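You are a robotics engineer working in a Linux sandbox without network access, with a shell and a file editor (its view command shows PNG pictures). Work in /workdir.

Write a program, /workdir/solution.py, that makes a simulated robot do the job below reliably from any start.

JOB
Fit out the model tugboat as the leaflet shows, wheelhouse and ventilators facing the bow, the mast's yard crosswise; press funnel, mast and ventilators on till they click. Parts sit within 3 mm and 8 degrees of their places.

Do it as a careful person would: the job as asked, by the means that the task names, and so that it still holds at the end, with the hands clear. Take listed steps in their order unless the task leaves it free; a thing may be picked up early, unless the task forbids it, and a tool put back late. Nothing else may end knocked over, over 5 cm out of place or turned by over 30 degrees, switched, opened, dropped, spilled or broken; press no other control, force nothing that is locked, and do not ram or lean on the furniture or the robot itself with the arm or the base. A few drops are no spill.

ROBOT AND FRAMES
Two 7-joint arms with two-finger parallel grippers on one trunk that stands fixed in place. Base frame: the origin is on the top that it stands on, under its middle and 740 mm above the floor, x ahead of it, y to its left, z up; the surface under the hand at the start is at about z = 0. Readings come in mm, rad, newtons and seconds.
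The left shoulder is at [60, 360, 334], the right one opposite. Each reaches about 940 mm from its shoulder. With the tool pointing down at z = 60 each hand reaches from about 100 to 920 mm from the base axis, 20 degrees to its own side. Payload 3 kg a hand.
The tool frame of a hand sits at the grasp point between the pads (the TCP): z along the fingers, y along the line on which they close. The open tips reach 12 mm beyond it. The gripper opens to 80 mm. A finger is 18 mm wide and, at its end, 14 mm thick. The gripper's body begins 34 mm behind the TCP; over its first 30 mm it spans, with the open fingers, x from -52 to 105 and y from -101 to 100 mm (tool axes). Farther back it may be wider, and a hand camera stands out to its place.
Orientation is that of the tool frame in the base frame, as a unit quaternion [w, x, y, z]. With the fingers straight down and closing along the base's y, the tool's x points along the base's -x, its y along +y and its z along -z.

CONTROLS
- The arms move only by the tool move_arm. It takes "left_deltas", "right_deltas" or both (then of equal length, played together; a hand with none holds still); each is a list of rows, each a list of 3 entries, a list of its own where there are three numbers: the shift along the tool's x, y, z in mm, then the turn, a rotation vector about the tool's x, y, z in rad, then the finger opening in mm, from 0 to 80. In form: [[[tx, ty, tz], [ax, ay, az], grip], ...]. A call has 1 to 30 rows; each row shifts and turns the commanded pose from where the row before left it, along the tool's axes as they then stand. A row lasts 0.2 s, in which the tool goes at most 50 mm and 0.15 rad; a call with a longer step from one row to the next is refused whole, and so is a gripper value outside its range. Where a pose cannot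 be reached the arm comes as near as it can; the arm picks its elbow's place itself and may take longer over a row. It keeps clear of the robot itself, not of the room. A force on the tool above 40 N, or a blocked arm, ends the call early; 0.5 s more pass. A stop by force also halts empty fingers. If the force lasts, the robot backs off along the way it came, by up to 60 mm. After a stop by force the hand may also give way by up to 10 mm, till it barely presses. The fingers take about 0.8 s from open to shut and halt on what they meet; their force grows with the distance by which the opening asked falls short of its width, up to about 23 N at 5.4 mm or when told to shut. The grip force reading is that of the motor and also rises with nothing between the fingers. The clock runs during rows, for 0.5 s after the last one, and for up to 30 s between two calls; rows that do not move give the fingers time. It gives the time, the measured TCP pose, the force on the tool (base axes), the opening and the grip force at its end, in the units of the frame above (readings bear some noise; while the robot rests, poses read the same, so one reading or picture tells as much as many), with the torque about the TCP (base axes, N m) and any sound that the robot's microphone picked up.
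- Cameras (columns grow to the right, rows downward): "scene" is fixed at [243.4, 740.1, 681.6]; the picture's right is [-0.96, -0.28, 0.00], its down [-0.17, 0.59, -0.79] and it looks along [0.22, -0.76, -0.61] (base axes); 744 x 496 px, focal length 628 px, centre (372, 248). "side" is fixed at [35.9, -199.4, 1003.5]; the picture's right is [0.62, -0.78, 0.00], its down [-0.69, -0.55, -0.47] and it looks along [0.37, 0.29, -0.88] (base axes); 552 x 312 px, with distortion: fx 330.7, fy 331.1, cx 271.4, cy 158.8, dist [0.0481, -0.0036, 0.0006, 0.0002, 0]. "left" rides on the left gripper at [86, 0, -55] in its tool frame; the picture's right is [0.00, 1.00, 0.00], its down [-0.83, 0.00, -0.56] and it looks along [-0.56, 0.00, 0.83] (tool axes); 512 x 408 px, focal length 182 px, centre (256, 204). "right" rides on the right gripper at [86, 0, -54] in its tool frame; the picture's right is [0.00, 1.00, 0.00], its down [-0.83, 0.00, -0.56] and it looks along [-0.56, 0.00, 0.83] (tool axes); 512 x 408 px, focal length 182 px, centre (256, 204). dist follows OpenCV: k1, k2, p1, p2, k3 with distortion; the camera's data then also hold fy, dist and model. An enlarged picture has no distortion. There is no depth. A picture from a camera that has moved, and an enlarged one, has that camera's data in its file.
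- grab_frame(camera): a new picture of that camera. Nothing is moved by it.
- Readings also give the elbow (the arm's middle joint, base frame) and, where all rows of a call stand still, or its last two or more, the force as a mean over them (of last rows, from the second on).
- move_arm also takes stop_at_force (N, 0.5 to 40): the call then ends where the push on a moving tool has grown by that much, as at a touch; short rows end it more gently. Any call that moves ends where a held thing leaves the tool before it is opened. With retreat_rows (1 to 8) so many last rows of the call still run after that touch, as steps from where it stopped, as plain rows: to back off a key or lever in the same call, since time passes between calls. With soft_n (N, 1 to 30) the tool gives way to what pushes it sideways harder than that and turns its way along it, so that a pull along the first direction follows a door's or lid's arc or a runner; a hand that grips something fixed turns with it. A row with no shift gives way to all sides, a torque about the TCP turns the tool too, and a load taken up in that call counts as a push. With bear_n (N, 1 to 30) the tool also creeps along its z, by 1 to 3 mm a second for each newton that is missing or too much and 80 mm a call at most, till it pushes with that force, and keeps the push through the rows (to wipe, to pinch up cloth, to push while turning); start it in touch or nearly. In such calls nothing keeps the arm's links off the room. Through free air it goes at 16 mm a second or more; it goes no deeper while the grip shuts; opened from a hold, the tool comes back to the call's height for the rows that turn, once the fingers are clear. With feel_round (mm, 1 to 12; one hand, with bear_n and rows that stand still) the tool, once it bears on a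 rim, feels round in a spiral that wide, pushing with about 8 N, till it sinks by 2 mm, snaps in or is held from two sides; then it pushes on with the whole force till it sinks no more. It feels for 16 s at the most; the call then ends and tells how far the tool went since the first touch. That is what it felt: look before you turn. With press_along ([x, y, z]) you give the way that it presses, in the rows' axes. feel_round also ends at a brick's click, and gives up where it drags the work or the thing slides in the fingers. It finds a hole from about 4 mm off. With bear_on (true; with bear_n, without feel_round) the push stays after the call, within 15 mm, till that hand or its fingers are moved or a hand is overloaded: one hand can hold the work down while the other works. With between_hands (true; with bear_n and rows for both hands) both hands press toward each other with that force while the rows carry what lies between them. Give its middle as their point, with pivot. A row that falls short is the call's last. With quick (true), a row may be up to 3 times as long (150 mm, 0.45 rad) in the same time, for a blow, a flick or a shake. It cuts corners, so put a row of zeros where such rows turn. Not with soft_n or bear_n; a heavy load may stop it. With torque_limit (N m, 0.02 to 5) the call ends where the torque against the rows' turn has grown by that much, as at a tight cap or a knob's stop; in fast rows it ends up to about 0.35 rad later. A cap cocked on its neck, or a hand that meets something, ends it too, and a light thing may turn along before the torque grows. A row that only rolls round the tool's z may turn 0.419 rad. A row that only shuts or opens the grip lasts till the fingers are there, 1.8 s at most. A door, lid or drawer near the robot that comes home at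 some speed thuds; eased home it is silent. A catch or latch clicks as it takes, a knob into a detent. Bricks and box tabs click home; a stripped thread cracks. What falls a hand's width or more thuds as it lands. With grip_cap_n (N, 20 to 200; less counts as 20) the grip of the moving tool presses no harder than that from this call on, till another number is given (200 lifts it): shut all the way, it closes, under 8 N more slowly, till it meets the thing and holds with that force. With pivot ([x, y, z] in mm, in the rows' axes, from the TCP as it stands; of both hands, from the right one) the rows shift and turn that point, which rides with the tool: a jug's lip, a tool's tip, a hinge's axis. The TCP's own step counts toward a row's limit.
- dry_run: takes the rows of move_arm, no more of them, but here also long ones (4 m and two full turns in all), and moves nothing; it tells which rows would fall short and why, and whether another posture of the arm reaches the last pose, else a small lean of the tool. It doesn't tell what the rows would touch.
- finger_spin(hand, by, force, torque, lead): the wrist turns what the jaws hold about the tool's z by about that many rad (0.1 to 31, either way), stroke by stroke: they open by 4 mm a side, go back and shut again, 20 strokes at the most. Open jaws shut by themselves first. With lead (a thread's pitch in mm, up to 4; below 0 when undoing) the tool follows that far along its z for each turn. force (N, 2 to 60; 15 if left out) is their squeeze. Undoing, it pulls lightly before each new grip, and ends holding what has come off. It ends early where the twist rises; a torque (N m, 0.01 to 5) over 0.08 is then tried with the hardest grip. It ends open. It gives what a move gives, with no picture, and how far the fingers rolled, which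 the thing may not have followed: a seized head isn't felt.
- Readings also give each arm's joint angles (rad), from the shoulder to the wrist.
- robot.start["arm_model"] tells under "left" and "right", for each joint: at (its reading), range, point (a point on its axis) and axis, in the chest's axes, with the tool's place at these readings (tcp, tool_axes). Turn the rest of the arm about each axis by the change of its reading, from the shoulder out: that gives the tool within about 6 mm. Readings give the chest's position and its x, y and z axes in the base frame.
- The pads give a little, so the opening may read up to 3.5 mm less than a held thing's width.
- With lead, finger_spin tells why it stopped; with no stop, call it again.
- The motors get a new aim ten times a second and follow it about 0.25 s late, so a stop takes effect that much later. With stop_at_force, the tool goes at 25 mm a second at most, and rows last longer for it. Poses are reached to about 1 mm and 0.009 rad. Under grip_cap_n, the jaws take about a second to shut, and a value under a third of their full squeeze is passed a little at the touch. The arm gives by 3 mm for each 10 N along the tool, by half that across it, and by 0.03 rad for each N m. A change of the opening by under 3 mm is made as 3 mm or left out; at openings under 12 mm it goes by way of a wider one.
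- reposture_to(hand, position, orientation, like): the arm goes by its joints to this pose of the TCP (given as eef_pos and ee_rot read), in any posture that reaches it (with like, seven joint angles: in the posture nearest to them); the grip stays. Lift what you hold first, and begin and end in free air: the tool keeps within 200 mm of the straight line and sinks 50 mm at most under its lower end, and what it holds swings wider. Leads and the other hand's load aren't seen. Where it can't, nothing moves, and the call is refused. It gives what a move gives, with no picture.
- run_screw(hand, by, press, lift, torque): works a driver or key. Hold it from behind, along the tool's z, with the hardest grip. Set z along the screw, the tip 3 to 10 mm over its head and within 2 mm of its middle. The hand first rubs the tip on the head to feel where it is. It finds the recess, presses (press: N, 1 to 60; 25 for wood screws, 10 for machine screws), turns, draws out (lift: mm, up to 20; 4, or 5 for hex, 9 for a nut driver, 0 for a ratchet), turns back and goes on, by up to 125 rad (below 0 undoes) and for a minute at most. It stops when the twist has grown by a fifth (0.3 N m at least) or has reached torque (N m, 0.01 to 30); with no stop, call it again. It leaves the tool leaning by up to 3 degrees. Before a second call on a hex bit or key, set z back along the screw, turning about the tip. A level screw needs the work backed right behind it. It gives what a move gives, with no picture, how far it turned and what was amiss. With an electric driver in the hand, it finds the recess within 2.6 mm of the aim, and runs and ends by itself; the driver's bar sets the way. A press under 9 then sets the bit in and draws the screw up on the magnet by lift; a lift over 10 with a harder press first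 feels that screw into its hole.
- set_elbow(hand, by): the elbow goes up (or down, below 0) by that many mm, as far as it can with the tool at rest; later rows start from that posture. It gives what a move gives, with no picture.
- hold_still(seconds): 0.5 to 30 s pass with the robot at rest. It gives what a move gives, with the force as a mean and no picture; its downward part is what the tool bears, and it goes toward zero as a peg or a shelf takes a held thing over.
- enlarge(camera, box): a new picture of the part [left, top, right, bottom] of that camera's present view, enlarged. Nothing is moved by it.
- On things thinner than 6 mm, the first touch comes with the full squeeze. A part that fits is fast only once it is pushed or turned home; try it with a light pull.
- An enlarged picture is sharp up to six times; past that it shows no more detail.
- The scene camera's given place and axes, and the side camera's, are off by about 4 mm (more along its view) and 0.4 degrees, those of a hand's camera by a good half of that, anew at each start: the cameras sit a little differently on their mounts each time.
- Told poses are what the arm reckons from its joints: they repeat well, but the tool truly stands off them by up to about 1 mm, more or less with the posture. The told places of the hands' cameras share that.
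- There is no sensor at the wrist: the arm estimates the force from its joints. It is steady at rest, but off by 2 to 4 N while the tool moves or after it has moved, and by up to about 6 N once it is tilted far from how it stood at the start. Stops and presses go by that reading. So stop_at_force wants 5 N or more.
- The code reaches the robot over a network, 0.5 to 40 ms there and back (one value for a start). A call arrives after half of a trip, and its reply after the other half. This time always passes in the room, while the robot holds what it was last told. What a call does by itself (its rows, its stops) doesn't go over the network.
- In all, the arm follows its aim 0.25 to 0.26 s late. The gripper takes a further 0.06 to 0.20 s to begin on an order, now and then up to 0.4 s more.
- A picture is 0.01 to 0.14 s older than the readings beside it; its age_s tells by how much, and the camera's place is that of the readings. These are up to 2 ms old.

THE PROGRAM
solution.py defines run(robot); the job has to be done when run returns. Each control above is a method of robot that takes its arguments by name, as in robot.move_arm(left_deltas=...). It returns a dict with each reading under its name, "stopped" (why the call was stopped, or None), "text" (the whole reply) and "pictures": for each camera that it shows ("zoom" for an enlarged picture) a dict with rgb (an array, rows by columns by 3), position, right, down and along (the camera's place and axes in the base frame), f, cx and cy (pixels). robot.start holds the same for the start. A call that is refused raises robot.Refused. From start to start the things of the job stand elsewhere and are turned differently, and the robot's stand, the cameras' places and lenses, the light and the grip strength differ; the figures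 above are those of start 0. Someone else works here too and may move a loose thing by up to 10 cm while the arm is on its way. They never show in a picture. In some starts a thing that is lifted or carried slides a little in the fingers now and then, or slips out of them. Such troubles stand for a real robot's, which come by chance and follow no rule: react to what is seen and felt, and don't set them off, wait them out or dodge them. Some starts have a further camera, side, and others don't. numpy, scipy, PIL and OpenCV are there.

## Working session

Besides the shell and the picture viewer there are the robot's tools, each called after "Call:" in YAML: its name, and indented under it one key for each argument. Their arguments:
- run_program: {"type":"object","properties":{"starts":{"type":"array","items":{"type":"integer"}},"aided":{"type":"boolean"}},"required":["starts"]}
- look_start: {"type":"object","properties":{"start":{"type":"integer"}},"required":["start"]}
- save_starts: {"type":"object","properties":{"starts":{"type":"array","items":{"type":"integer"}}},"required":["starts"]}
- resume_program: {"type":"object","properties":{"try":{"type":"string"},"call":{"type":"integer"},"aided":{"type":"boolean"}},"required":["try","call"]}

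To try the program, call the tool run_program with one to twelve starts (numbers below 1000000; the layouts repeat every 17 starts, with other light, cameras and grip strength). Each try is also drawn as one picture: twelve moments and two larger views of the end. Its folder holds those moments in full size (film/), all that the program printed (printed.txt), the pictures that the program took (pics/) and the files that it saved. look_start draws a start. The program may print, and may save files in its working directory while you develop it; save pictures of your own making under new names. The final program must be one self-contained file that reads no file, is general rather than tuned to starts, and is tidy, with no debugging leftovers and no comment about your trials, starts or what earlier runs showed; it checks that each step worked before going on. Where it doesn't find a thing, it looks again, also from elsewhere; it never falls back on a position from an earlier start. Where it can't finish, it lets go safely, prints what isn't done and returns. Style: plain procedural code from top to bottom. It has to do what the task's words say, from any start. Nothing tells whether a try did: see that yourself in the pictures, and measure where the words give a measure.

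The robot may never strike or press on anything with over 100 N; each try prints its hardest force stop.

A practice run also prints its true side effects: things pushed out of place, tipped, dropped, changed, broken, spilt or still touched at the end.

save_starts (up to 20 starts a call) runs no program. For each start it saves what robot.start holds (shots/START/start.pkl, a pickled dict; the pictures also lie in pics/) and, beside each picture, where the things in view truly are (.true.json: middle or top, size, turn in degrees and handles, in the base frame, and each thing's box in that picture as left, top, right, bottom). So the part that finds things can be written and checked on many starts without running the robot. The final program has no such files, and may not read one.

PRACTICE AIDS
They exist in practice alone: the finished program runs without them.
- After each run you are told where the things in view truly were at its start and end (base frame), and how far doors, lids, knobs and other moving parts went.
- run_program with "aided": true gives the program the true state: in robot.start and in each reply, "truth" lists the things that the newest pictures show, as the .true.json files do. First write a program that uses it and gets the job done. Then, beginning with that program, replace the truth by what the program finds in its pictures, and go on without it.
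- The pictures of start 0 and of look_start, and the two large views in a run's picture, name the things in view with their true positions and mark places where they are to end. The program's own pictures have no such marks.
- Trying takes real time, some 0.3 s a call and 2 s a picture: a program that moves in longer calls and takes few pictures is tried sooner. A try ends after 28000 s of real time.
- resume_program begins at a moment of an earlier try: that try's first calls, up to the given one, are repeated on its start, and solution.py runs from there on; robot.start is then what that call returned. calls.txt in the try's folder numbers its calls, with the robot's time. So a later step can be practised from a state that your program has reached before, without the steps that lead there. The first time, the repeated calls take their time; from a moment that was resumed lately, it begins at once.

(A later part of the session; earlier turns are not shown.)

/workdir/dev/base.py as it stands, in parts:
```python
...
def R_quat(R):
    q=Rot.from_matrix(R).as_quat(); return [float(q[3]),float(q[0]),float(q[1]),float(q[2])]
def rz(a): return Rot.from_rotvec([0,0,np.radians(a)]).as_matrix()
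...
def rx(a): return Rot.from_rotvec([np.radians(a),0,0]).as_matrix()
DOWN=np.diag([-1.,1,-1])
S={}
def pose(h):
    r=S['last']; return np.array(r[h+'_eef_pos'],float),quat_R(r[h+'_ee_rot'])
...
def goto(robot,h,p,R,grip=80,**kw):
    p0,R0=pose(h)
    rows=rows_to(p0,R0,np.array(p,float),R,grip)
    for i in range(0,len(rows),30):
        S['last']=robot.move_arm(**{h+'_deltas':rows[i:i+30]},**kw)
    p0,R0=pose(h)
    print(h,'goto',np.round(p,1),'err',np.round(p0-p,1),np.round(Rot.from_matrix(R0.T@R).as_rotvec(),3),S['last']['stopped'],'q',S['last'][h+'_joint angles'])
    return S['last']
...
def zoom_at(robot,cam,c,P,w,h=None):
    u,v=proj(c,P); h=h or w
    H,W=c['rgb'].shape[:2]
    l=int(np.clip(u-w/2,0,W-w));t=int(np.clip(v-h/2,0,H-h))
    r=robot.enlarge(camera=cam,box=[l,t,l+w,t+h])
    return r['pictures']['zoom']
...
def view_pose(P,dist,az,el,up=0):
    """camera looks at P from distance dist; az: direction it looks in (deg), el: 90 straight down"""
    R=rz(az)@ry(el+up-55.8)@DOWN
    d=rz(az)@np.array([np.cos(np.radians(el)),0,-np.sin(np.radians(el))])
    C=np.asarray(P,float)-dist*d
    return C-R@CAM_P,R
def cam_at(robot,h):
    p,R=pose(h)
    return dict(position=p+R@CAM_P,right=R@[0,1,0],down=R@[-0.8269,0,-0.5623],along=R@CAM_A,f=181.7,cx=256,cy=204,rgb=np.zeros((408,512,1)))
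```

```bash
cd /workdir; ls runs/004_start0; grep -v "err \[ *-\?[01]\.[0-9]* \+-\?[01]\.[0-9]* \+-\?[01]\.[0-9]* *\]" runs/004_start0/printed.txt | cut -c1-200; python3 - <<'E'
import cv2,glob,numpy as np
fs=sorted(glob.glob('/workdir/runs/004_start0/pics/*zoom.png'))
ims=[cv2.rotate(cv2.imread(f),cv2.ROTATE_180) for f in fs[:8]]
ims=[np.clip(i*1.3,0,255).astype(np.uint8) for i in ims]
cv2.imwrite('/tmp/m.png',np.vstack([np.hstack(ims[0::2]),np.hstack(ims[1::2])]))
E
```

```text
calls.txt
film
film.png
parts.pkl
pics
printed.txt
solution.py
right goto [583.8  50.  295.4] err [-0.4  2.3 -1.6] [0.001 0.001 0.002] None q [0.55, 0.244, 0.164, 1.976, -0.695, 0.613, 1.215]
right goto [ 285.3 -250.   195.3] err [ 29.2 -12.4   7.7] [-0.03  -0.212 -0.019] stopped in row 3 (right hand): the arm was blocked (forearm on something outside); the commanded pose is now the measur
right goto [ 285.3 -250.   135.3] err [ 29.6 -18.9  65.1] [-0.054 -0.214 -0.035] stopped in row 1 (right hand): the arm was blocked (forearm on something outside); the commanded pose is now the measur
right goto [ 285.3 -250.   195.3] err [ 28.1 -23.7   4.8] [-0.066 -0.21  -0.04 ] stopped in row 1 (right hand): the arm was blocked (forearm on something outside); the commanded pose is now the measur
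right goto [ 284.1 -260.9  194.7] err [ 28.7 -20.    1.9] [-0.231 -0.314 -1.233] stopped in row 2 (right hand): the arm was blocked (forearm on something outside); the commanded pose is now the measur
right goto [ 284.1 -260.9  134.7] err [ 28.1 -20.5  61.3] [-0.234 -0.317 -1.23 ] stopped in row 2 (right hand): the arm was blocked (forearm on something outside); the commanded pose is now the measur
right goto [ 284.1 -260.9  194.7] err [ 28.2 -21.4   1.2] [-0.236 -0.318 -1.23 ] stopped in row 2 (right hand): the arm was blocked (forearm on something outside); the commanded pose is now the measur
right goto [ 284.1 -239.1  194.7] err [ 28.1 -43.6   1.2] [ 0.065 -0.206  1.195] stopped in row 1 (right hand): the arm was blocked (forearm on something outside); the commanded pose is now the measur
right goto [ 284.1 -239.1  134.7] err [ 28.  -44.6  60.8] [ 0.061 -0.204  1.192] stopped in row 2 (right hand): the arm was blocked (forearm on something outside); the commanded pose is now the measur
right goto [ 284.1 -239.1  194.7] err [ 27.9 -45.3   0.6] [ 0.058 -0.202  1.19 ] stopped in row 2 (right hand): the arm was blocked (forearm on something outside); the commanded pose is now the measur
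right goto [ 289.8 -252.1  195.3] err [ 21.9 -33.3  -0.3] [-0.243 -0.238 -2.289] stopped in row 2 (right hand): the arm was blocked (forearm on something outside); the commanded pose is now the measur
right goto [ 289.8 -252.1  135.3] err [ 21.6 -34.   59.5] [-0.245 -0.243 -2.283] stopped in row 2 (right hand): the arm was blocked (forearm on something outside); the commanded pose is now the measur
right goto [ 289.8 -252.1  195.3] err [ 21.3 -34.5  -0.7] [-0.242 -0.244 -2.283] stopped in row 2 (right hand): the arm was blocked (forearm on something outside); the commanded pose is now the measur
right goto [ 289.8 -252.1  195.3] err [ 21.2 -35.1  -1. ] [-0.093 -0.087 -1.06 ] stopped in row 2 (right hand): the arm was blocked (forearm on something outside); the commanded pose is now the measur
right goto [ 311.  -287.2  300. ] err [  -1.7   -0.5 -106. ] [-0.126 -0.032 -0.008] stopped in row 2 (right hand): the arm was blocked (forearm on something outside); the commanded pose is now the mea
right goto [ 442.1 -283.9  184.7] err [ 0.   2.2 -2.6] [-0.094 -0.035 -0.381] stopped in row 8 (right hand): the arm was blocked (forearm on something outside); the commanded pose is now the measured 
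right goto [ 442.1 -283.9  124.7] err [-0.2 -0.4 41.7] [-0.073 -0.028 -0.296] stopped in row 3 (right hand): the arm was blocked (forearm on something outside); the commanded pose is now the measured 
right goto [ 442.1 -283.9  184.7] err [ -0.4  -0.6 -14.1] [-0.056 -0.028 -0.22 ] stopped in row 3 (right hand): the arm was blocked (forearm on something outside); the commanded pose is now the measur
right goto [ 447.8 -275.1  185.3] err [-2.3  5.6 -0.7] [0.288 0.007 1.222] None q [-1.344, -1.719, 1.389, 2.438, 1.311, 1.883, 2.07]
right goto [ 447.8 -275.1  125.3] err [-1.9  4.5 59.2] [0.285 0.008 1.214] None q [-1.349, -1.717, 1.389, 2.438, 1.309, 1.883, 2.077]
right goto [ 447.8 -275.1  185.3] err [-2.8  2.9 -0.9] [0.276 0.014 1.215] None q [-1.353, -1.712, 1.389, 2.442, 1.311, 1.885, 2.068]
right goto [ 447.8 -275.1  185.3] err [-2.5  2.3  0.4] [0.285 0.065 2.444] None q [-1.36, -1.723, 1.384, 2.44, 1.312, 1.897, 2.072]
right goto [ 249.1 -147.9  183.7] err [1.6 9.3 1. ] [-0.201 -0.053 -0.849] None q [-0.059, -1.721, 1.438, 3.035, 1.529, 1.534, -0.295]
right goto [ 249.1 -147.9  123.7] err [ 3.5 10.7 56.8] [-0.185 -0.054 -0.792] None q [-0.073, -1.723, 1.456, 3.033, 1.562, 1.539, -0.365]
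right goto [ 249.1 -147.9  183.7] err [ 4.2 11.  -2.4] [-0.173 -0.057 -0.728] None q [-0.08, -1.714, 1.447, 3.033, 1.562, 1.538, -0.44]
right goto [ 254.8 -139.1  184.3] err [-4.2  9.4 -1.1] [0.444 0.01  1.881] None q [-0.394, -1.536, 1.384, 2.73, 1.148, 1.709, 2.073]
right goto [ 254.8 -139.1  124.3] err [-4.1  9.4 58.9] [0.446 0.012 1.884] None q [-0.394, -1.534, 1.384, 2.73, 1.148, 1.707, 2.072]
right goto [ 254.8 -139.1  184.3] err [-4.1  9.4 -1.1] [0.445 0.01  1.884] None q [-0.394, -1.534, 1.384, 2.73, 1.148, 1.707, 2.072]
left goto [366.1 254.1 116.7] err [ 0.5  2.1 51.5] [-0.003 -0.01  -0.035] None q [-2.478, 0.356, 2.841, 2.916, -0.621, 0.672, 2.08]
left goto [366.1 254.1 176.7] err [ 1.3  2.5 -3.3] [ 0.001 -0.009 -0.021] None q [-2.473, 0.372, 2.84, 2.909, -0.607, 0.695, 2.082]
left goto [366.1 275.9 176.7] err [  0.2 -11.   -1.7] [ 0.333 -0.004  1.206] None q [-2.262, 0.579, 2.321, 3.032, -1.11, 0.497, 1.112]
left goto [366.1 275.9 116.7] err [  0.3 -10.9  58.3] [ 0.333 -0.004  1.206] None q [-2.262, 0.579, 2.321, 3.032, -1.11, 0.497, 1.114]
left goto [366.1 275.9 176.7] err [  0.3 -10.9  -1.7] [ 0.333 -0.004  1.206] None q [-2.262, 0.579, 2.321, 3.032, -1.11, 0.497, 1.114]
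left goto [371.8 267.1 177.3] err [-5.5 -2.1 -2.3] [0.518 0.045 2.232] None q [-2.262, 0.581, 2.318, 3.032, -1.11, 0.496, 1.103]
left goto [371.8 267.1 117.3] err [-5.4 -2.1 57.7] [0.518 0.045 2.232] None q [-2.262, 0.581, 2.318, 3.032, -1.11, 0.496, 1.103]
left goto [371.8 267.1 177.3] err [-5.4 -2.1 -2.3] [0.518 0.045 2.232] None q [-2.262, 0.581, 2.318, 3.032, -1.11, 0.496, 1.103]
right goto [319.1  22.  195.8] err [-2.   0.   0.1] [-0.011 -0.     0.002] None q [-0.815, -0.88, 1.569, 2.265, 1.054, 1.484, 0.166]
right goto [257.8  19.9 177.3] err [-6.1 12.  -0.7] [0.572 0.016 2.432] None q [-0.468, -0.887, 1.599, 2.374, 0.796, 1.182, 2.072]
right goto [257.8  19.9 117.3] err [-6.1 11.9 59.3] [0.573 0.013 2.435] None q [-0.468, -0.885, 1.599, 2.375, 0.796, 1.182, 2.07]
right goto [257.8  19.9 177.3] err [-6.1 12.  -0.7] [0.573 0.013 2.435] None q [-0.468, -0.885, 1.599, 2.375, 0.796, 1.182, 2.07]
right goto [238.8 -54.1 175.3] err [-3.6 11.1 -0.3] [0.533 0.018 2.284] None q [-0.293, -1.014, 1.457, 2.592, 0.909, 1.258, 2.072]
right goto [238.8 -54.1 115.3] err [-3.5 11.  59.7] [0.533 0.018 2.284] None q [-0.293, -1.014, 1.457, 2.592, 0.908, 1.258, 2.072]
right goto [238.8 -54.1 175.3] err [-3.6 11.1 -0.3] [0.533 0.018 2.284] None q [-0.293, -1.012, 1.457, 2.592, 0.908, 1.258, 2.072]
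```

View /tmp/m.png

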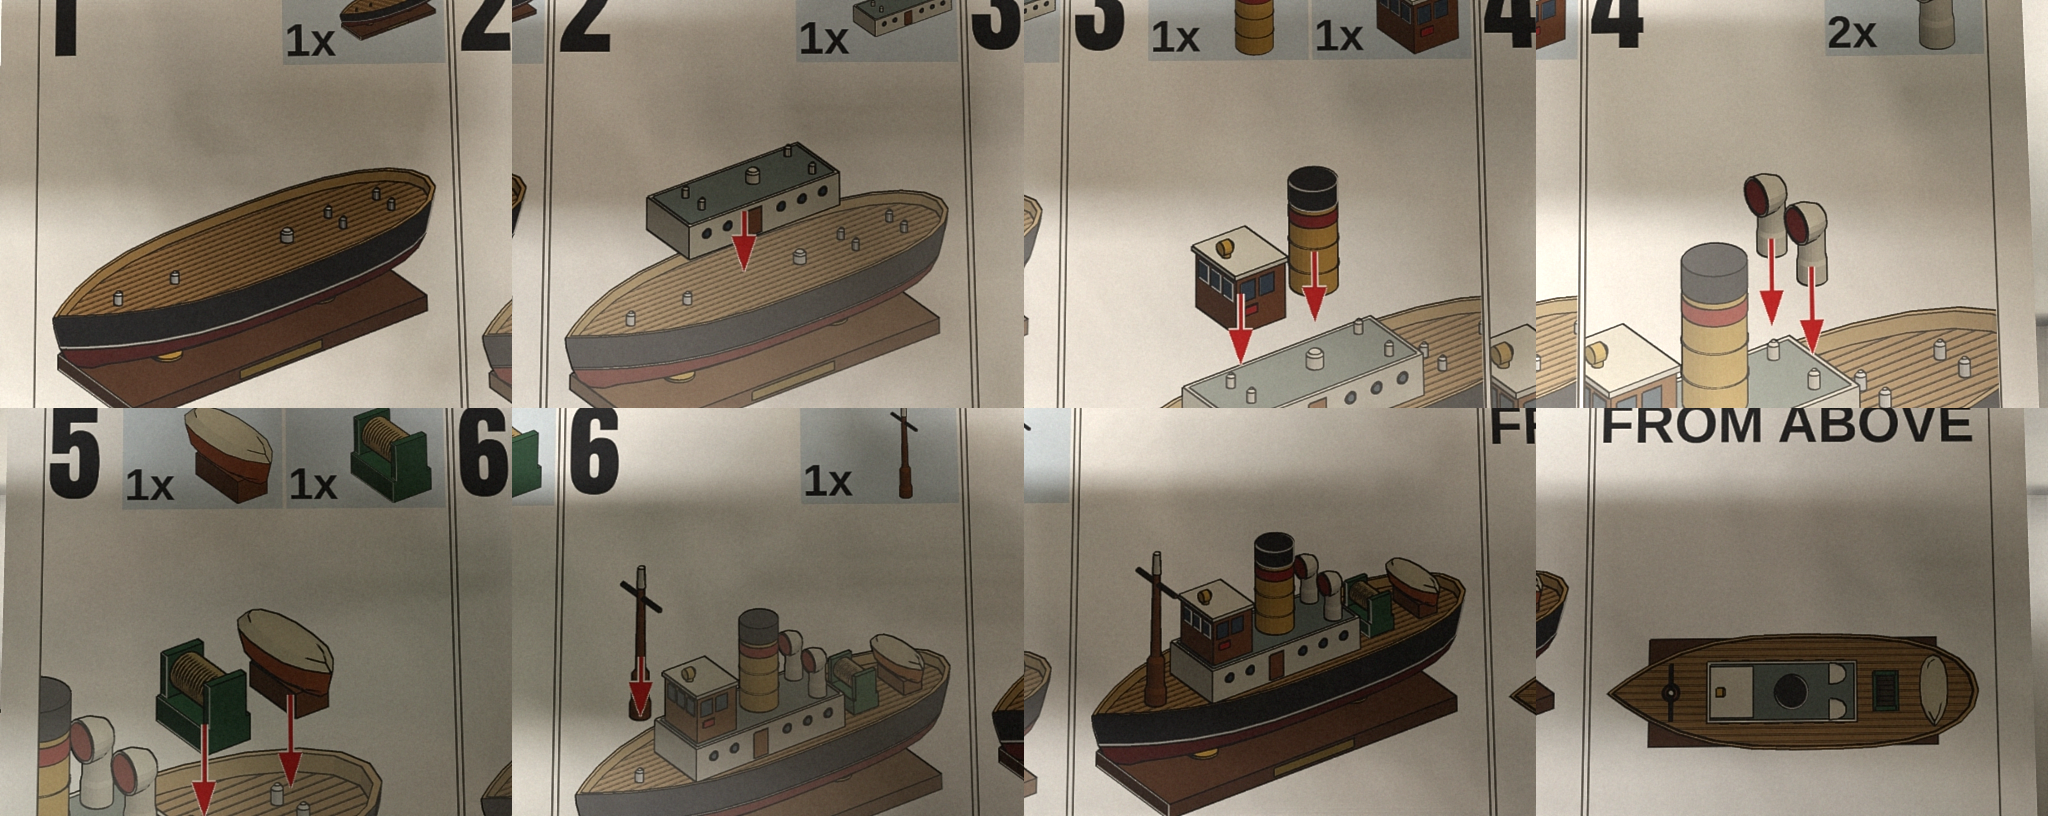

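View /workdir/runs/004_start0/film.png

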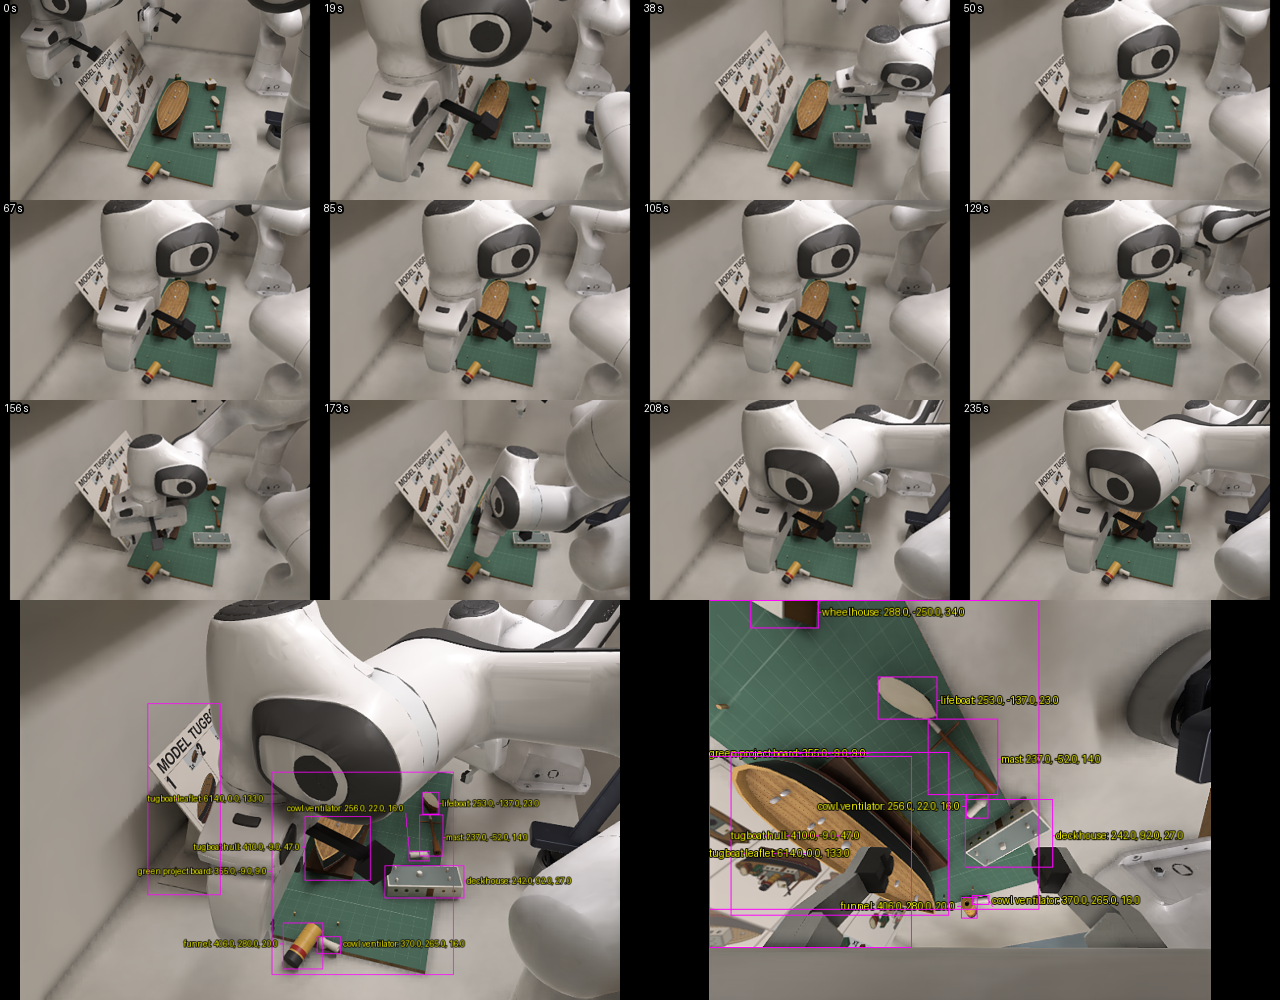

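```bash
cd /workdir; python3 - <<'E'
import cv2,glob,numpy as np,pickle
T,D=pickle.load(open('runs/004_start0/parts.pkl','rb'))
ks=list(D);print(ks)
for j in range(2):
    rows=[np.hstack([cv2.resize(np.clip(z['rgb'][:,:,::-1]*1.25,0,255).astype(np.uint8),(400,319)) for z in D[k]]) for k in ks[j*4:j*4+4]]
    cv2.imwrite(f'/tmp/m{j}.png',np.vstack(rows))
E
```

```text
['deckhouse0', 'wheelhouse1', 'towing winch2', 'lifeboat3', 'funnel4', 'cowl ventilator5', 'cowl ventilator6', 'mast7']
```

View /tmp/m0.png

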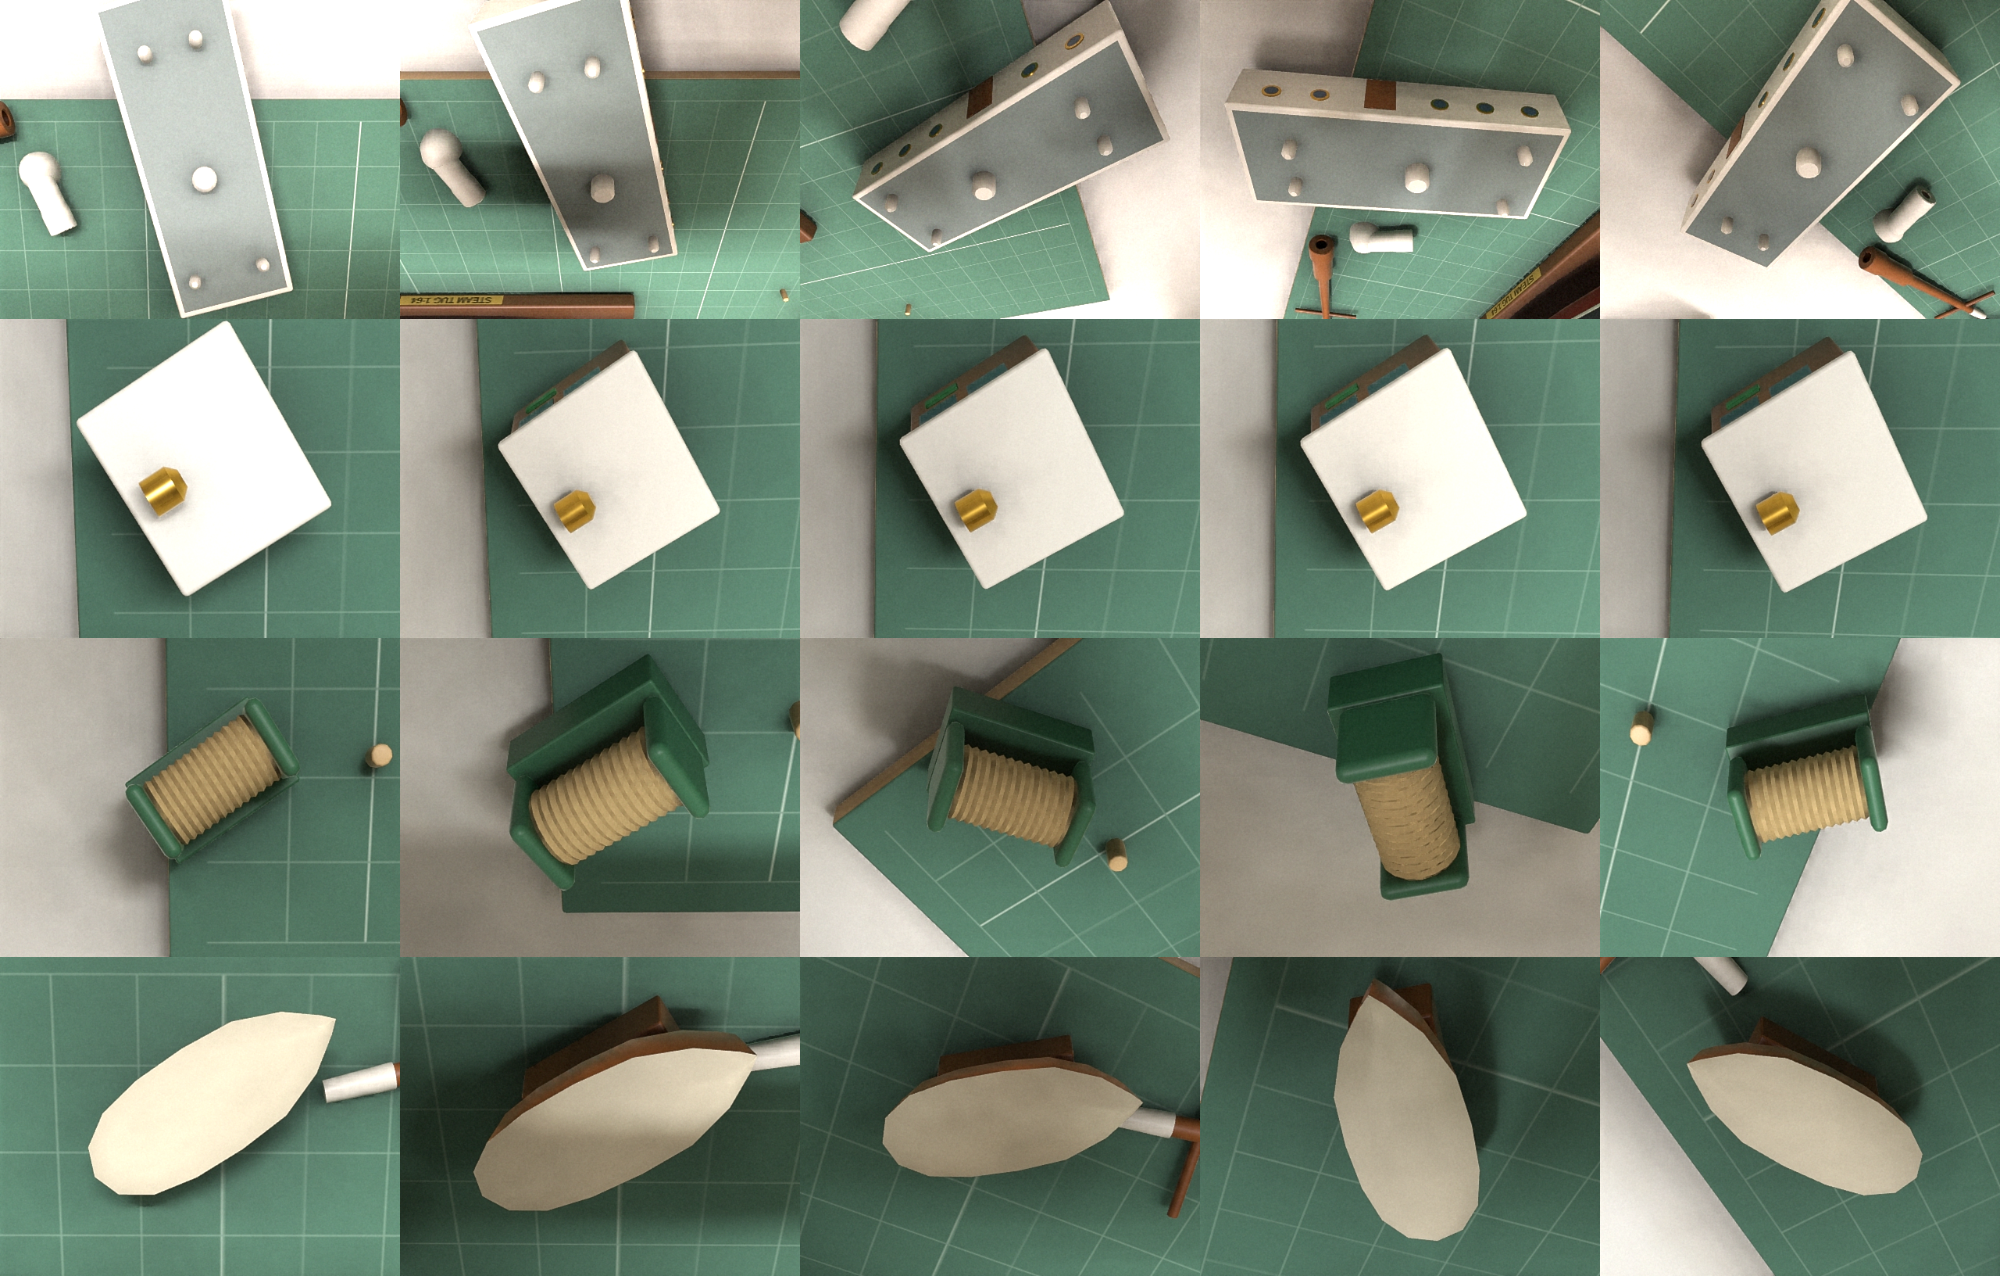

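View /tmp/m1.png

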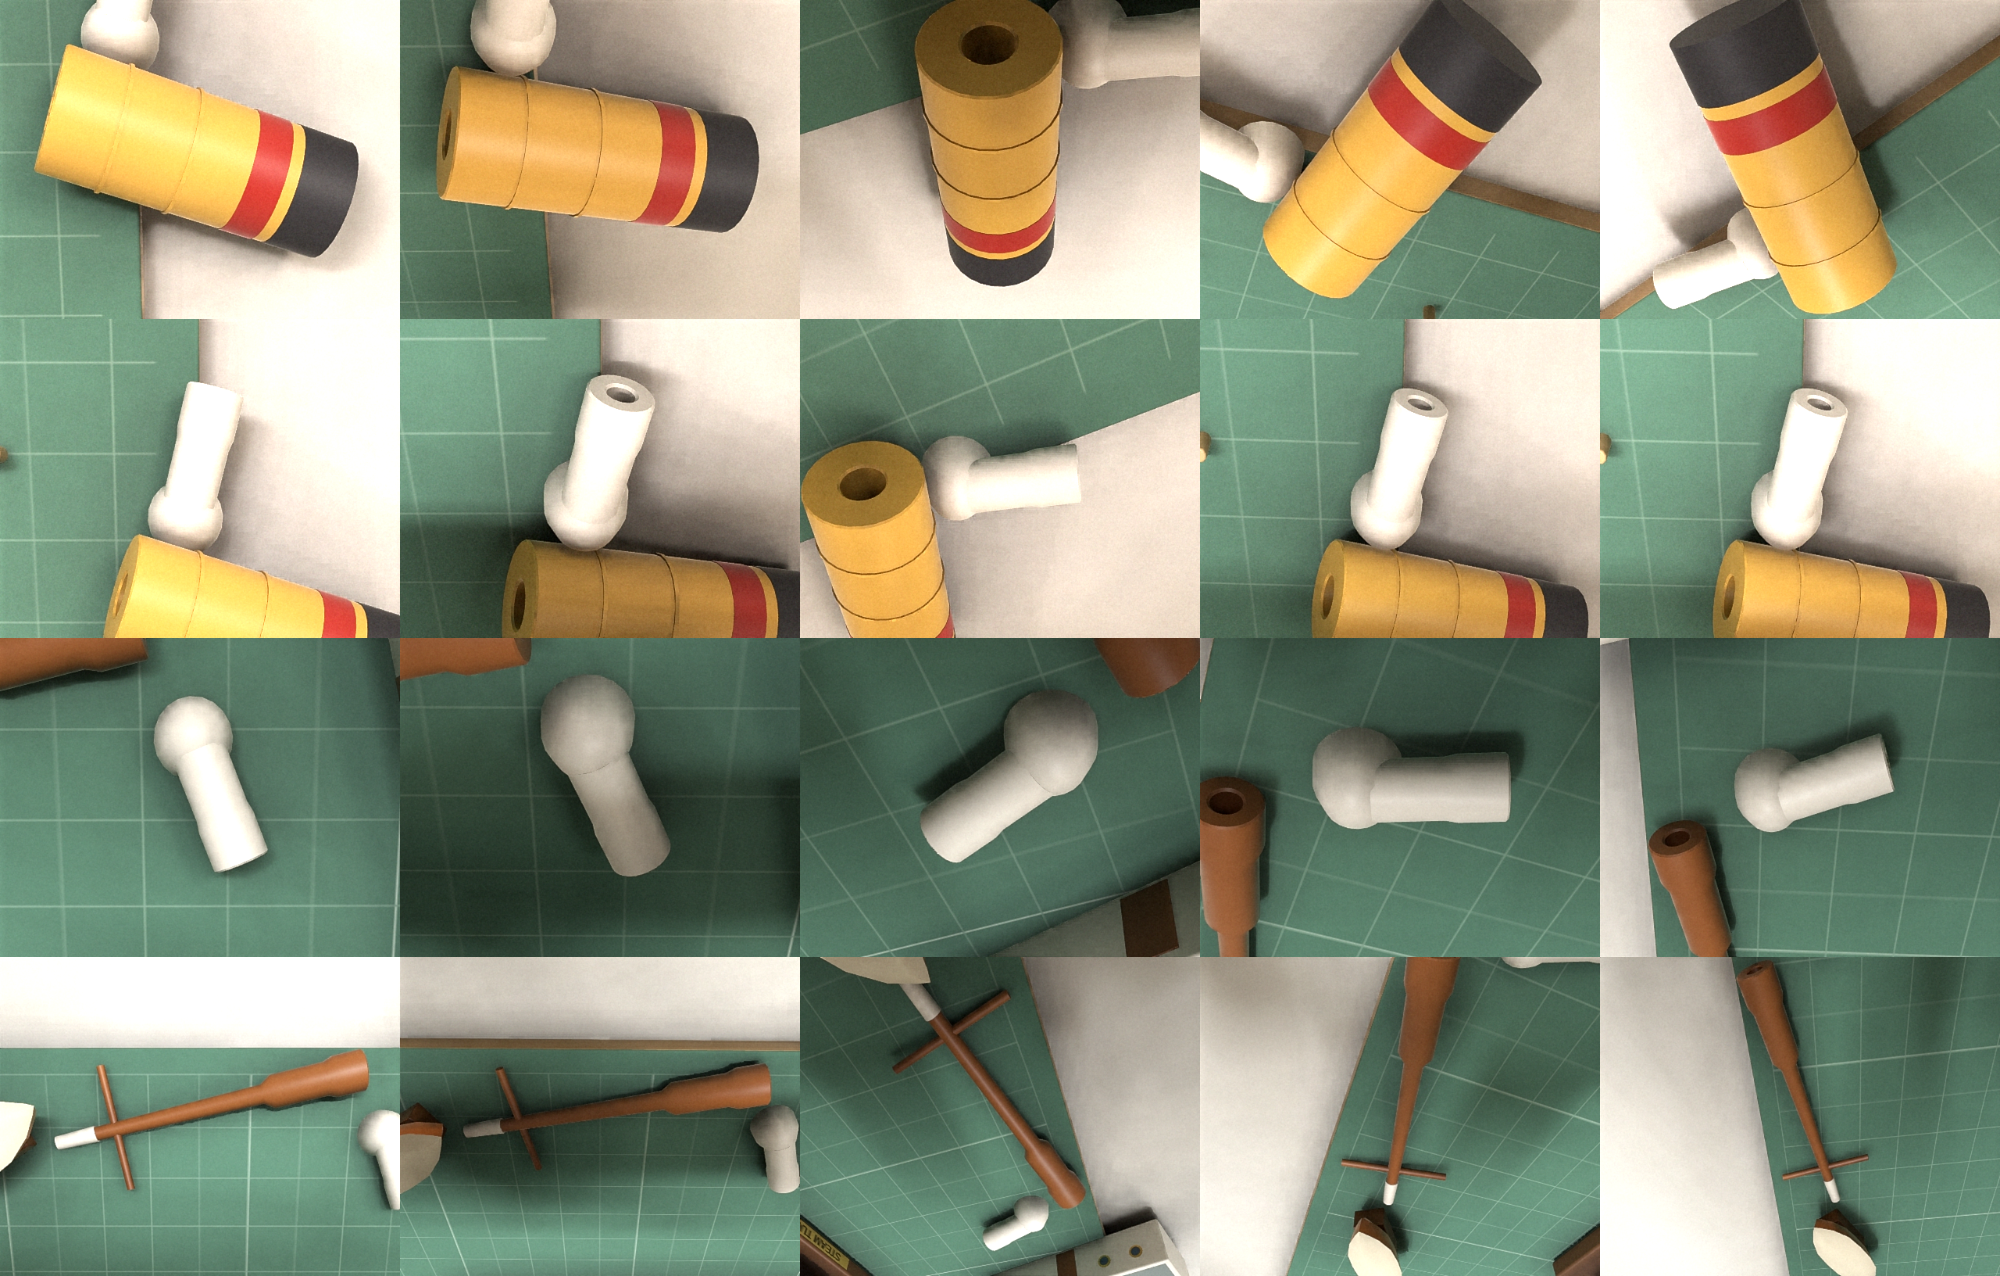

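```bash
cd /workdir; cat > dev/ortho.py <<'E'
import pickle,numpy as np,cv2,json,sys
def proj(c,P):
    d=np.asarray(P,float)-c['position']
    z=d@c['along']
    return np.stack([c['cx']+c['f']*(d@c['right'])/z,c['cy']+c['f']*(d@c['down'])/z],-1)
out=[]
for s,b in ((12,(255,-9)),(16,(355,41)),(5,(305,-159)),(4,(355,-59))):
    d=pickle.load(open(f'shots/{s}/start.pkl','rb'));c=d['pictures']['scene']
    xs=np.arange(1000,-300,-2.);ys=np.arange(900,-1000,-2.)
    X,Y=np.meshgrid(xs,ys,indexing='ij')
    uv=proj(c,np.stack([X,Y,0*X],-1)).astype(np.float32)
    im=cv2.remap(c['rgb'][:,:,::-1].copy(),uv[...,0],uv[...,1],cv2.INTER_LINEAR)
    for x in range(-200,1000,100):
        r=int((1000-x)/2);cv2.line(im,(0,r),(2000,r),(255,0,255),1);cv2.putText(im,str(x),(2,r-2),0,0.4,(0,255,255))
    for y in range(-900,900,100):
        r=int((900-y)/2);cv2.line(im,(r,0),(r,2000),(255,0,255),1);cv2.putText(im,str(y),(r+2,12),0,0.4,(0,255,255))
    cv2.putText(im,f'{s} {b}',(60,40),0,0.7,(0,0,255),2)
    out.append(im)
cv2.imwrite('/tmp/m.png',np.vstack([np.hstack(out[:2]),np.hstack(out[2:])]))
E
python3 dev/ortho.py
```

```text
(no output)
```

View /tmp/m.png

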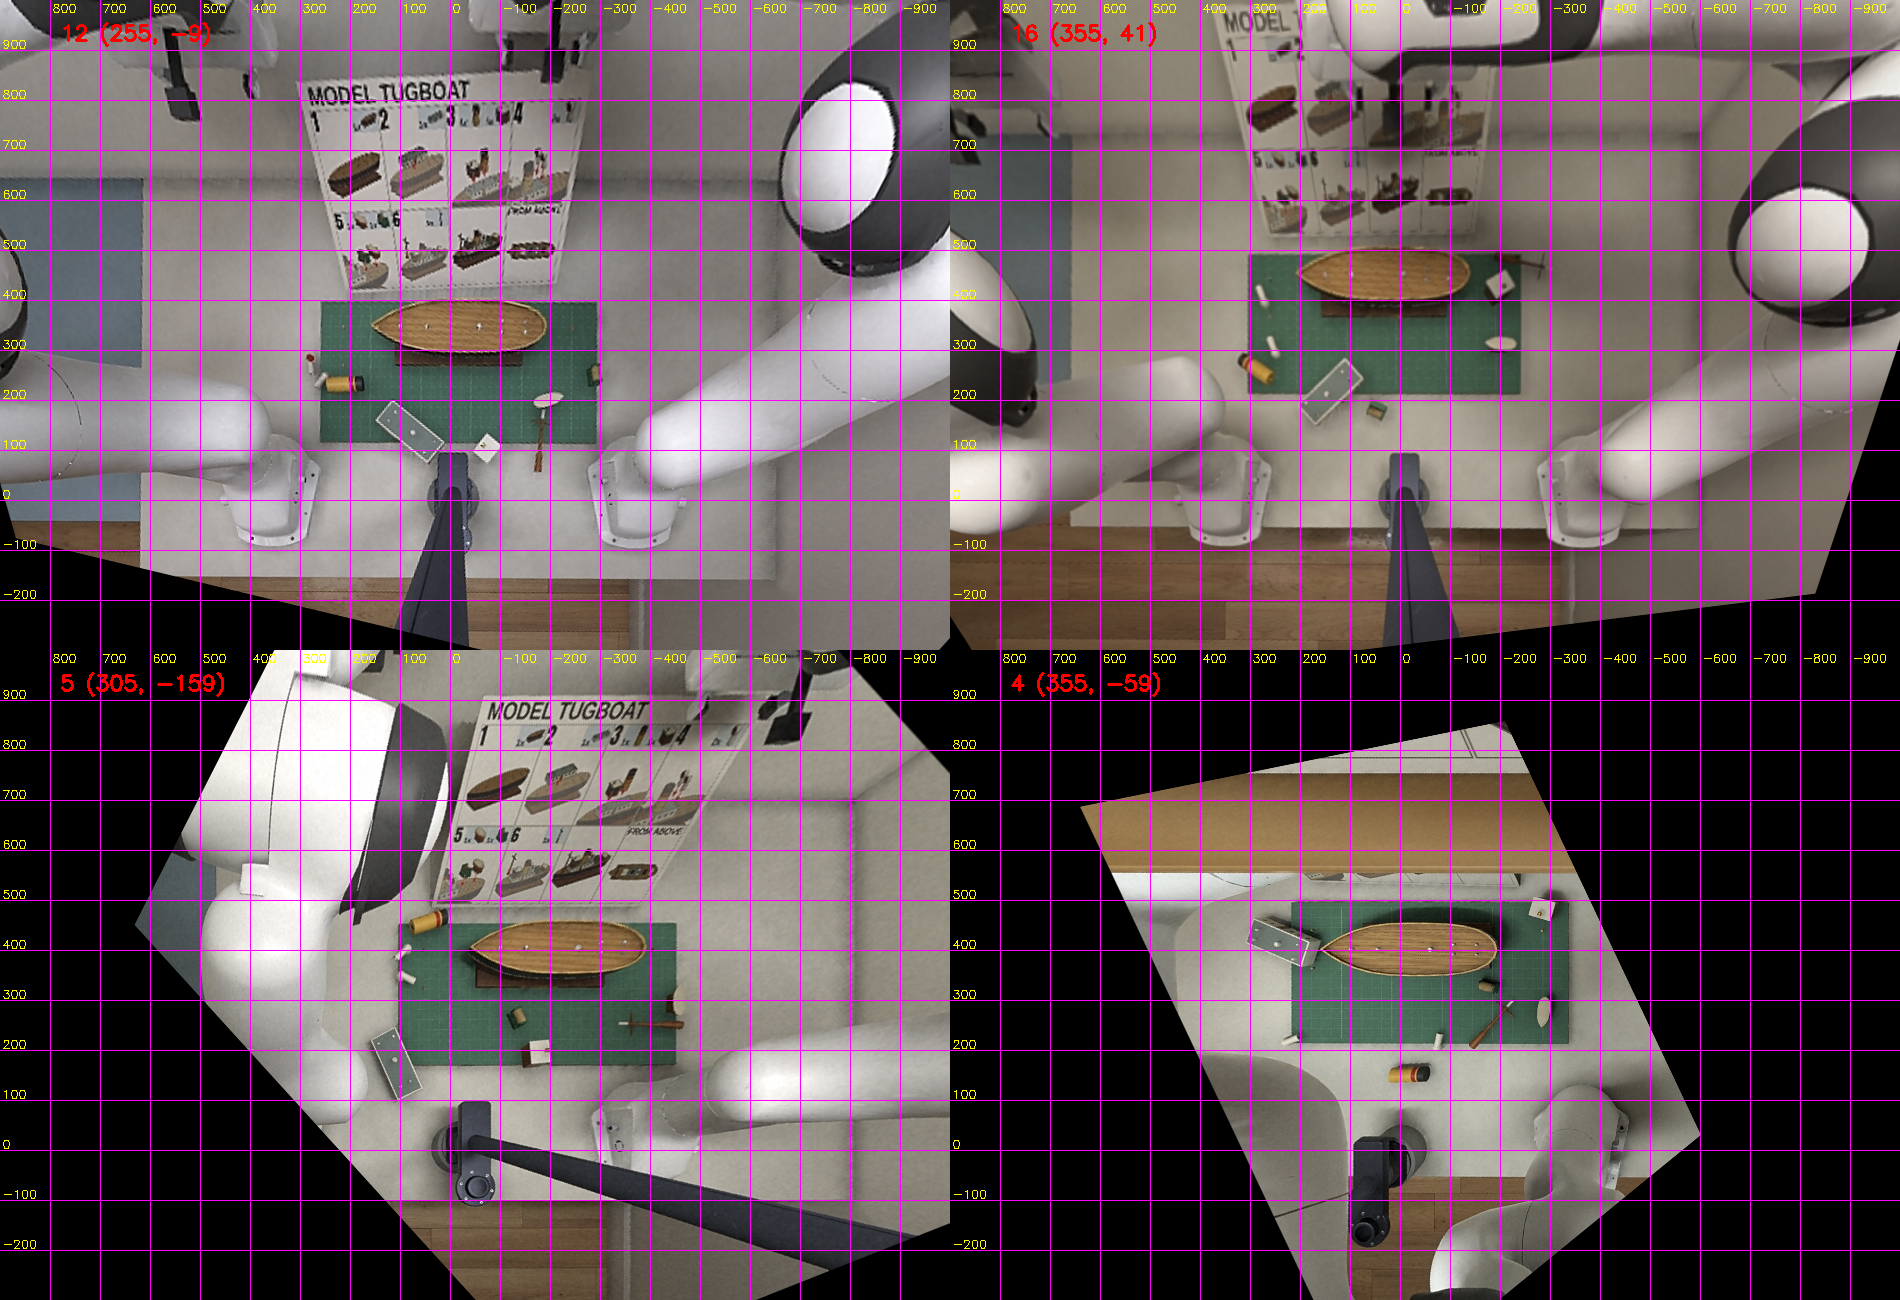

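```bash
cd /workdir; python3 - <<'E'
import pickle,numpy as np,cv2
ims=[]
for s,k in ((0,'side'),(13,'scene'),(11,'scene'),(4,'scene')):
    d=pickle.load(open(f'shots/{s}/start.pkl','rb'));c=d['pictures'][k]
    rgb=c['rgb'].astype(float)
    m=((rgb[...,0]>1.5*rgb[...,2])&(rgb[...,0]>60)).astype(np.uint8)
    n,l,st,_=cv2.connectedComponentsWithStats(m)
    for i in range(1,n):
        if st[i,4]<1500: continue
        v,u=np.nonzero(l==i)
        ray=c['along']+np.outer((u-c['cx'])/c['f'],c['right'])+np.outer((v-c['cy'])/c['f'],c['down'])
        sl=ray[:,0]/-ray[:,2]
        print(s,k,c['position'],st[i],np.percentile(sl,[0.2,99.8]))
E
python3 - <<'E'
import pickle,numpy as np
for s in (0,5,12):
    d=pickle.load(open(f'/workdir/shots/{s}/start.pkl','rb'))
    print(d['arm_model']['left']['at'],d['arm_model']['left']['range'])
E
```

```text
0 side [  35.9 -199.4 1003.5] [ 451    0  101   41 2155] [1.59212775 1.8528884 ]
0 side [  35.9 -199.4 1003.5] [    0    99   165   213 16453] [-0.40283349 -0.02782454]
0 side [  35.9 -199.4 1003.5] [ 259  156   87   64 2497] [0.35007402 0.4560144 ]
13 scene [ -47.2  970.1 1040. ] [   0    0  211   87 9064] [1.30384679 2.05053482]
13 scene [ -47.2  970.1 1040. ] [ 313  179   75   95 3721] [0.43144931 0.53519203]
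13 scene [ -47.2  970.1 1040. ] [ 658  288   86   66 2356] [-0.33210872 -0.17888609]
13 scene [ -47.2  970.1 1040. ] [  529   310   215   186 31391] [-0.33552474 -0.00403111]
11 scene [324.5 552.1 880.1] [   0    0   92  128 6009] [1.03115916 1.2924684 ]
11 scene [324.5 552.1 880.1] [ 326  181   66  158 7497] [0.05171427 0.17260805]
11 scene [324.5 552.1 880.1] [ 628  273  116   72 4906] [-0.66270752 -0.42479644]
4 scene [ 492.4 -503.4  886. ] [  471     0   273   496 71699] [0.0705597  0.29458313]
4 scene [ 492.4 -503.4  886. ] [   63    31   132   210 13699] [-0.91029007 -0.61639035]
4 scene [ 492.4 -503.4  886. ] [  393   144   116   193 11715] [-0.15903803 -0.04185942]
[0.11135, 0.14434, 0.07679, 1.88705, -0.01222, 1.1116, 0.19303] [[-2.86234, 2.86234], [-1.72788, 1.72788], [-2.86234, 2.86234], [0.10472, 3.03687], [-2.86234, 2.86234], [-0.57596, 3.12414], [-3.64774, 2.07694]]
[0.13509, 0.14556, 0.08482, 1.89962, -0.01379, 1.09711, 0.2255] [[-2.86234, 2.86234], [-1.72788, 1.72788], [-2.86234, 2.86234], [0.10472, 3.03687], [-2.86234, 2.86234], [-0.57596, 3.12414], [-3.64774, 2.07694]]
[0.03089, -0.25255, 0.06912, 2.40908, 0.02059, 0.98454, 0.08604] [[-2.86234, 2.86234], [-1.72788, 1.72788], [-2.86234, 2.86234], [0.10472, 3.03687], [-2.86234, 2.86234], [-0.57596, 3.12414], [-3.64774, 2.07694]]
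```

```bash
cd /workdir
cat > dev/kin0.py <<'E'
def rot_about(axis, angles):
    K=np.array([[0,-axis[2],axis[1]],[axis[2],0,-axis[0]],[-axis[1],axis[0],0]])
    a=np.asarray(angles)[:,None,None]
    return np.eye(3)+np.sin(a)*K+(1-np.cos(a))*(K@K)
ARM={}
def load_arms(start):
    for h in ('left','right'):
        m=start['arm_model'][h];C=np.array(start['chest axes']).T;c=np.array(start['chest position'])
        ax=np.array(m['axis'])@C.T;ax/=np.linalg.norm(ax,axis=1)[:,None]
        ARM[h]=dict(at=np.array(m['at']),lo=np.array(m['range'])[:,0],hi=np.array(m['range'])[:,1],axis=ax,point=np.array(m['point'])@C.T+c,tcp=C@m['tcp']+c,R=C@np.array(m['tool_axes']).T)
def fk(h,Q):
    m=ARM[h];Q=np.atleast_2d(Q);n=len(Q)
    R=np.tile(np.eye(3),(n,1,1));t=np.zeros((n,3));pts=[];axs=[]
    for j in range(7):
        p=R@m['point'][j]+t;pts.append(p);axs.append(R@m['axis'][j])
        R=R@rot_about(m['axis'][j],Q[:,j]-m['at'][j]);t=p-R@m['point'][j]
    return R@m['tcp']+t,R@m['R'],np.stack(pts,1),np.stack(axs,1)
def ik(h,p,R,Q,iters=60,relax=0.1):
    m=ARM[h];Q=np.array(Q,float)
    for it in range(iters):
        pp,RR,pts,axs=fk(h,Q)
        e=np.concatenate([(p-pp)/300,Rot.from_matrix(R@RR.transpose(0,2,1)).as_rotvec()],1)
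        J=np.concatenate([np.cross(axs,pp[:,None]-pts)/300,axs],2).transpose(0,2,1)
        Ji=J.transpose(0,2,1)@np.linalg.inv(J@J.transpose(0,2,1)+1e-3*np.eye(6))
        g=np.zeros_like(Q)
        if it<iters-8:
            g=relax*(3*np.clip(m['lo']+0.6-Q,0,None)-3*np.clip(Q-m['hi']+0.6,0,None)); g[:,2]-=relax*Q[:,2]
        d=(Ji@(e-(J@g[...,None])[...,0])[...,None])[...,0]+g
        Q=np.clip(Q+d/np.maximum(1,np.abs(d).max(1,keepdims=True)/0.4),m['lo'],m['hi'])
    return Q,np.linalg.norm(e,axis=1)
def best_ik(h,p,R):
    m=ARM[h];s=m['point'][0];a=np.arctan2(p[1]-s[1],p[0]-s[0])*m['axis'][0][2]
    seeds=[[a,0.1,0,2.2,q5,1.2,q7] for q5 in (0,1.3,-1.3) for q7 in (-2.8,-0.8,1.2)]
    Q,e=ik(h,np.array(p,float),R,seeds)
    mar=np.minimum(Q-m['lo'],m['hi']-Q).min(1)
    el=fk(h,Q)[2][:,3]
    c=np.where((e<3e-3)&(mar>0.03)&(el[:,1]>-520),np.abs(Q[:,2])+0.3*np.abs(Q[:,4])-2*np.minimum(mar,0.5),99)
    return Q[c.argmin()] if c.min()<99 else None
def jump(robot,h,p,R):
    q=best_ik(h,p,R)
    if q is None: print(h,'no ik',np.round(p));return False
    try: S['last']=robot.reposture_to(hand=h,position=list(map(float,p)),orientation=R_quat(R),like=list(map(float,q)))
    except robot.Refused as e: print('refused',e);return False
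    p0,R0=pose(h)
    print(h,'jump',np.round(p),'err',np.round(p0-p,1),S['last']['stopped'],np.round(q,2),np.round(S['last'][h+'_joint angles']-q,2),'t',S['last']['time'])
    return True
E
cat dev/base.py dev/kin0.py > solution.py; cat >> solution.py <<'E'
def run(robot):
    S['last']=robot.start; load_arms(robot.start)
    D=[]
    def snap(h,P,w,tag):
        z=zoom_at(robot,h,cam_at(robot,h),P,w,int(w*0.8)); D.append((tag,z,pose('left'),pose('right'),S['last']['right_finger_gap']))
    goto(robot,'left',[400,420,340],DOWN)
    P=np.array([330,-40,250.])
    for yaw in (0,90,180):
        jump(robot,'right',P,rz(yaw-(0 if yaw<180 else 10))@DOWN)
        if yaw==0:
            p,R=view_pose(P+[0,0,20],290,-90,5,10)
            jump(robot,'left',p,R)
        snap('left',P+[0,0,70],240,'whole')
        snap('left',P+[0,0,15],90,'fingers')
        if yaw==90:
            goto(robot,'right',*pose('right'),grip=0); goto(robot,'right',*pose('right'),grip=0);snap('left',P+[0,0,15],80,'shut')
            print(S['last']['text'])
            snap('right',P,90,'own shut')
            goto(robot,'right',*pose('right'),grip=20); goto(robot,'right',*pose('right'),grip=20);snap('left',P+[0,0,15],80,'20')
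            snap('right',P,90,'own 20')
            goto(robot,'right',*pose('right'),grip=80)
    p,R=view_pose(P+[0,0,20],290,-90,5,10)
    jump(robot,'right',P,rx(70)@rz(90)@DOWN)
    snap('left',P,120,'front')
    jump(robot,'right',P,rx(70)@rz(135)@DOWN)
    snap('left',P,200,'front')
    pickle.dump(D,open('hand.pkl','wb'))
E
```

```text
(no output)
```

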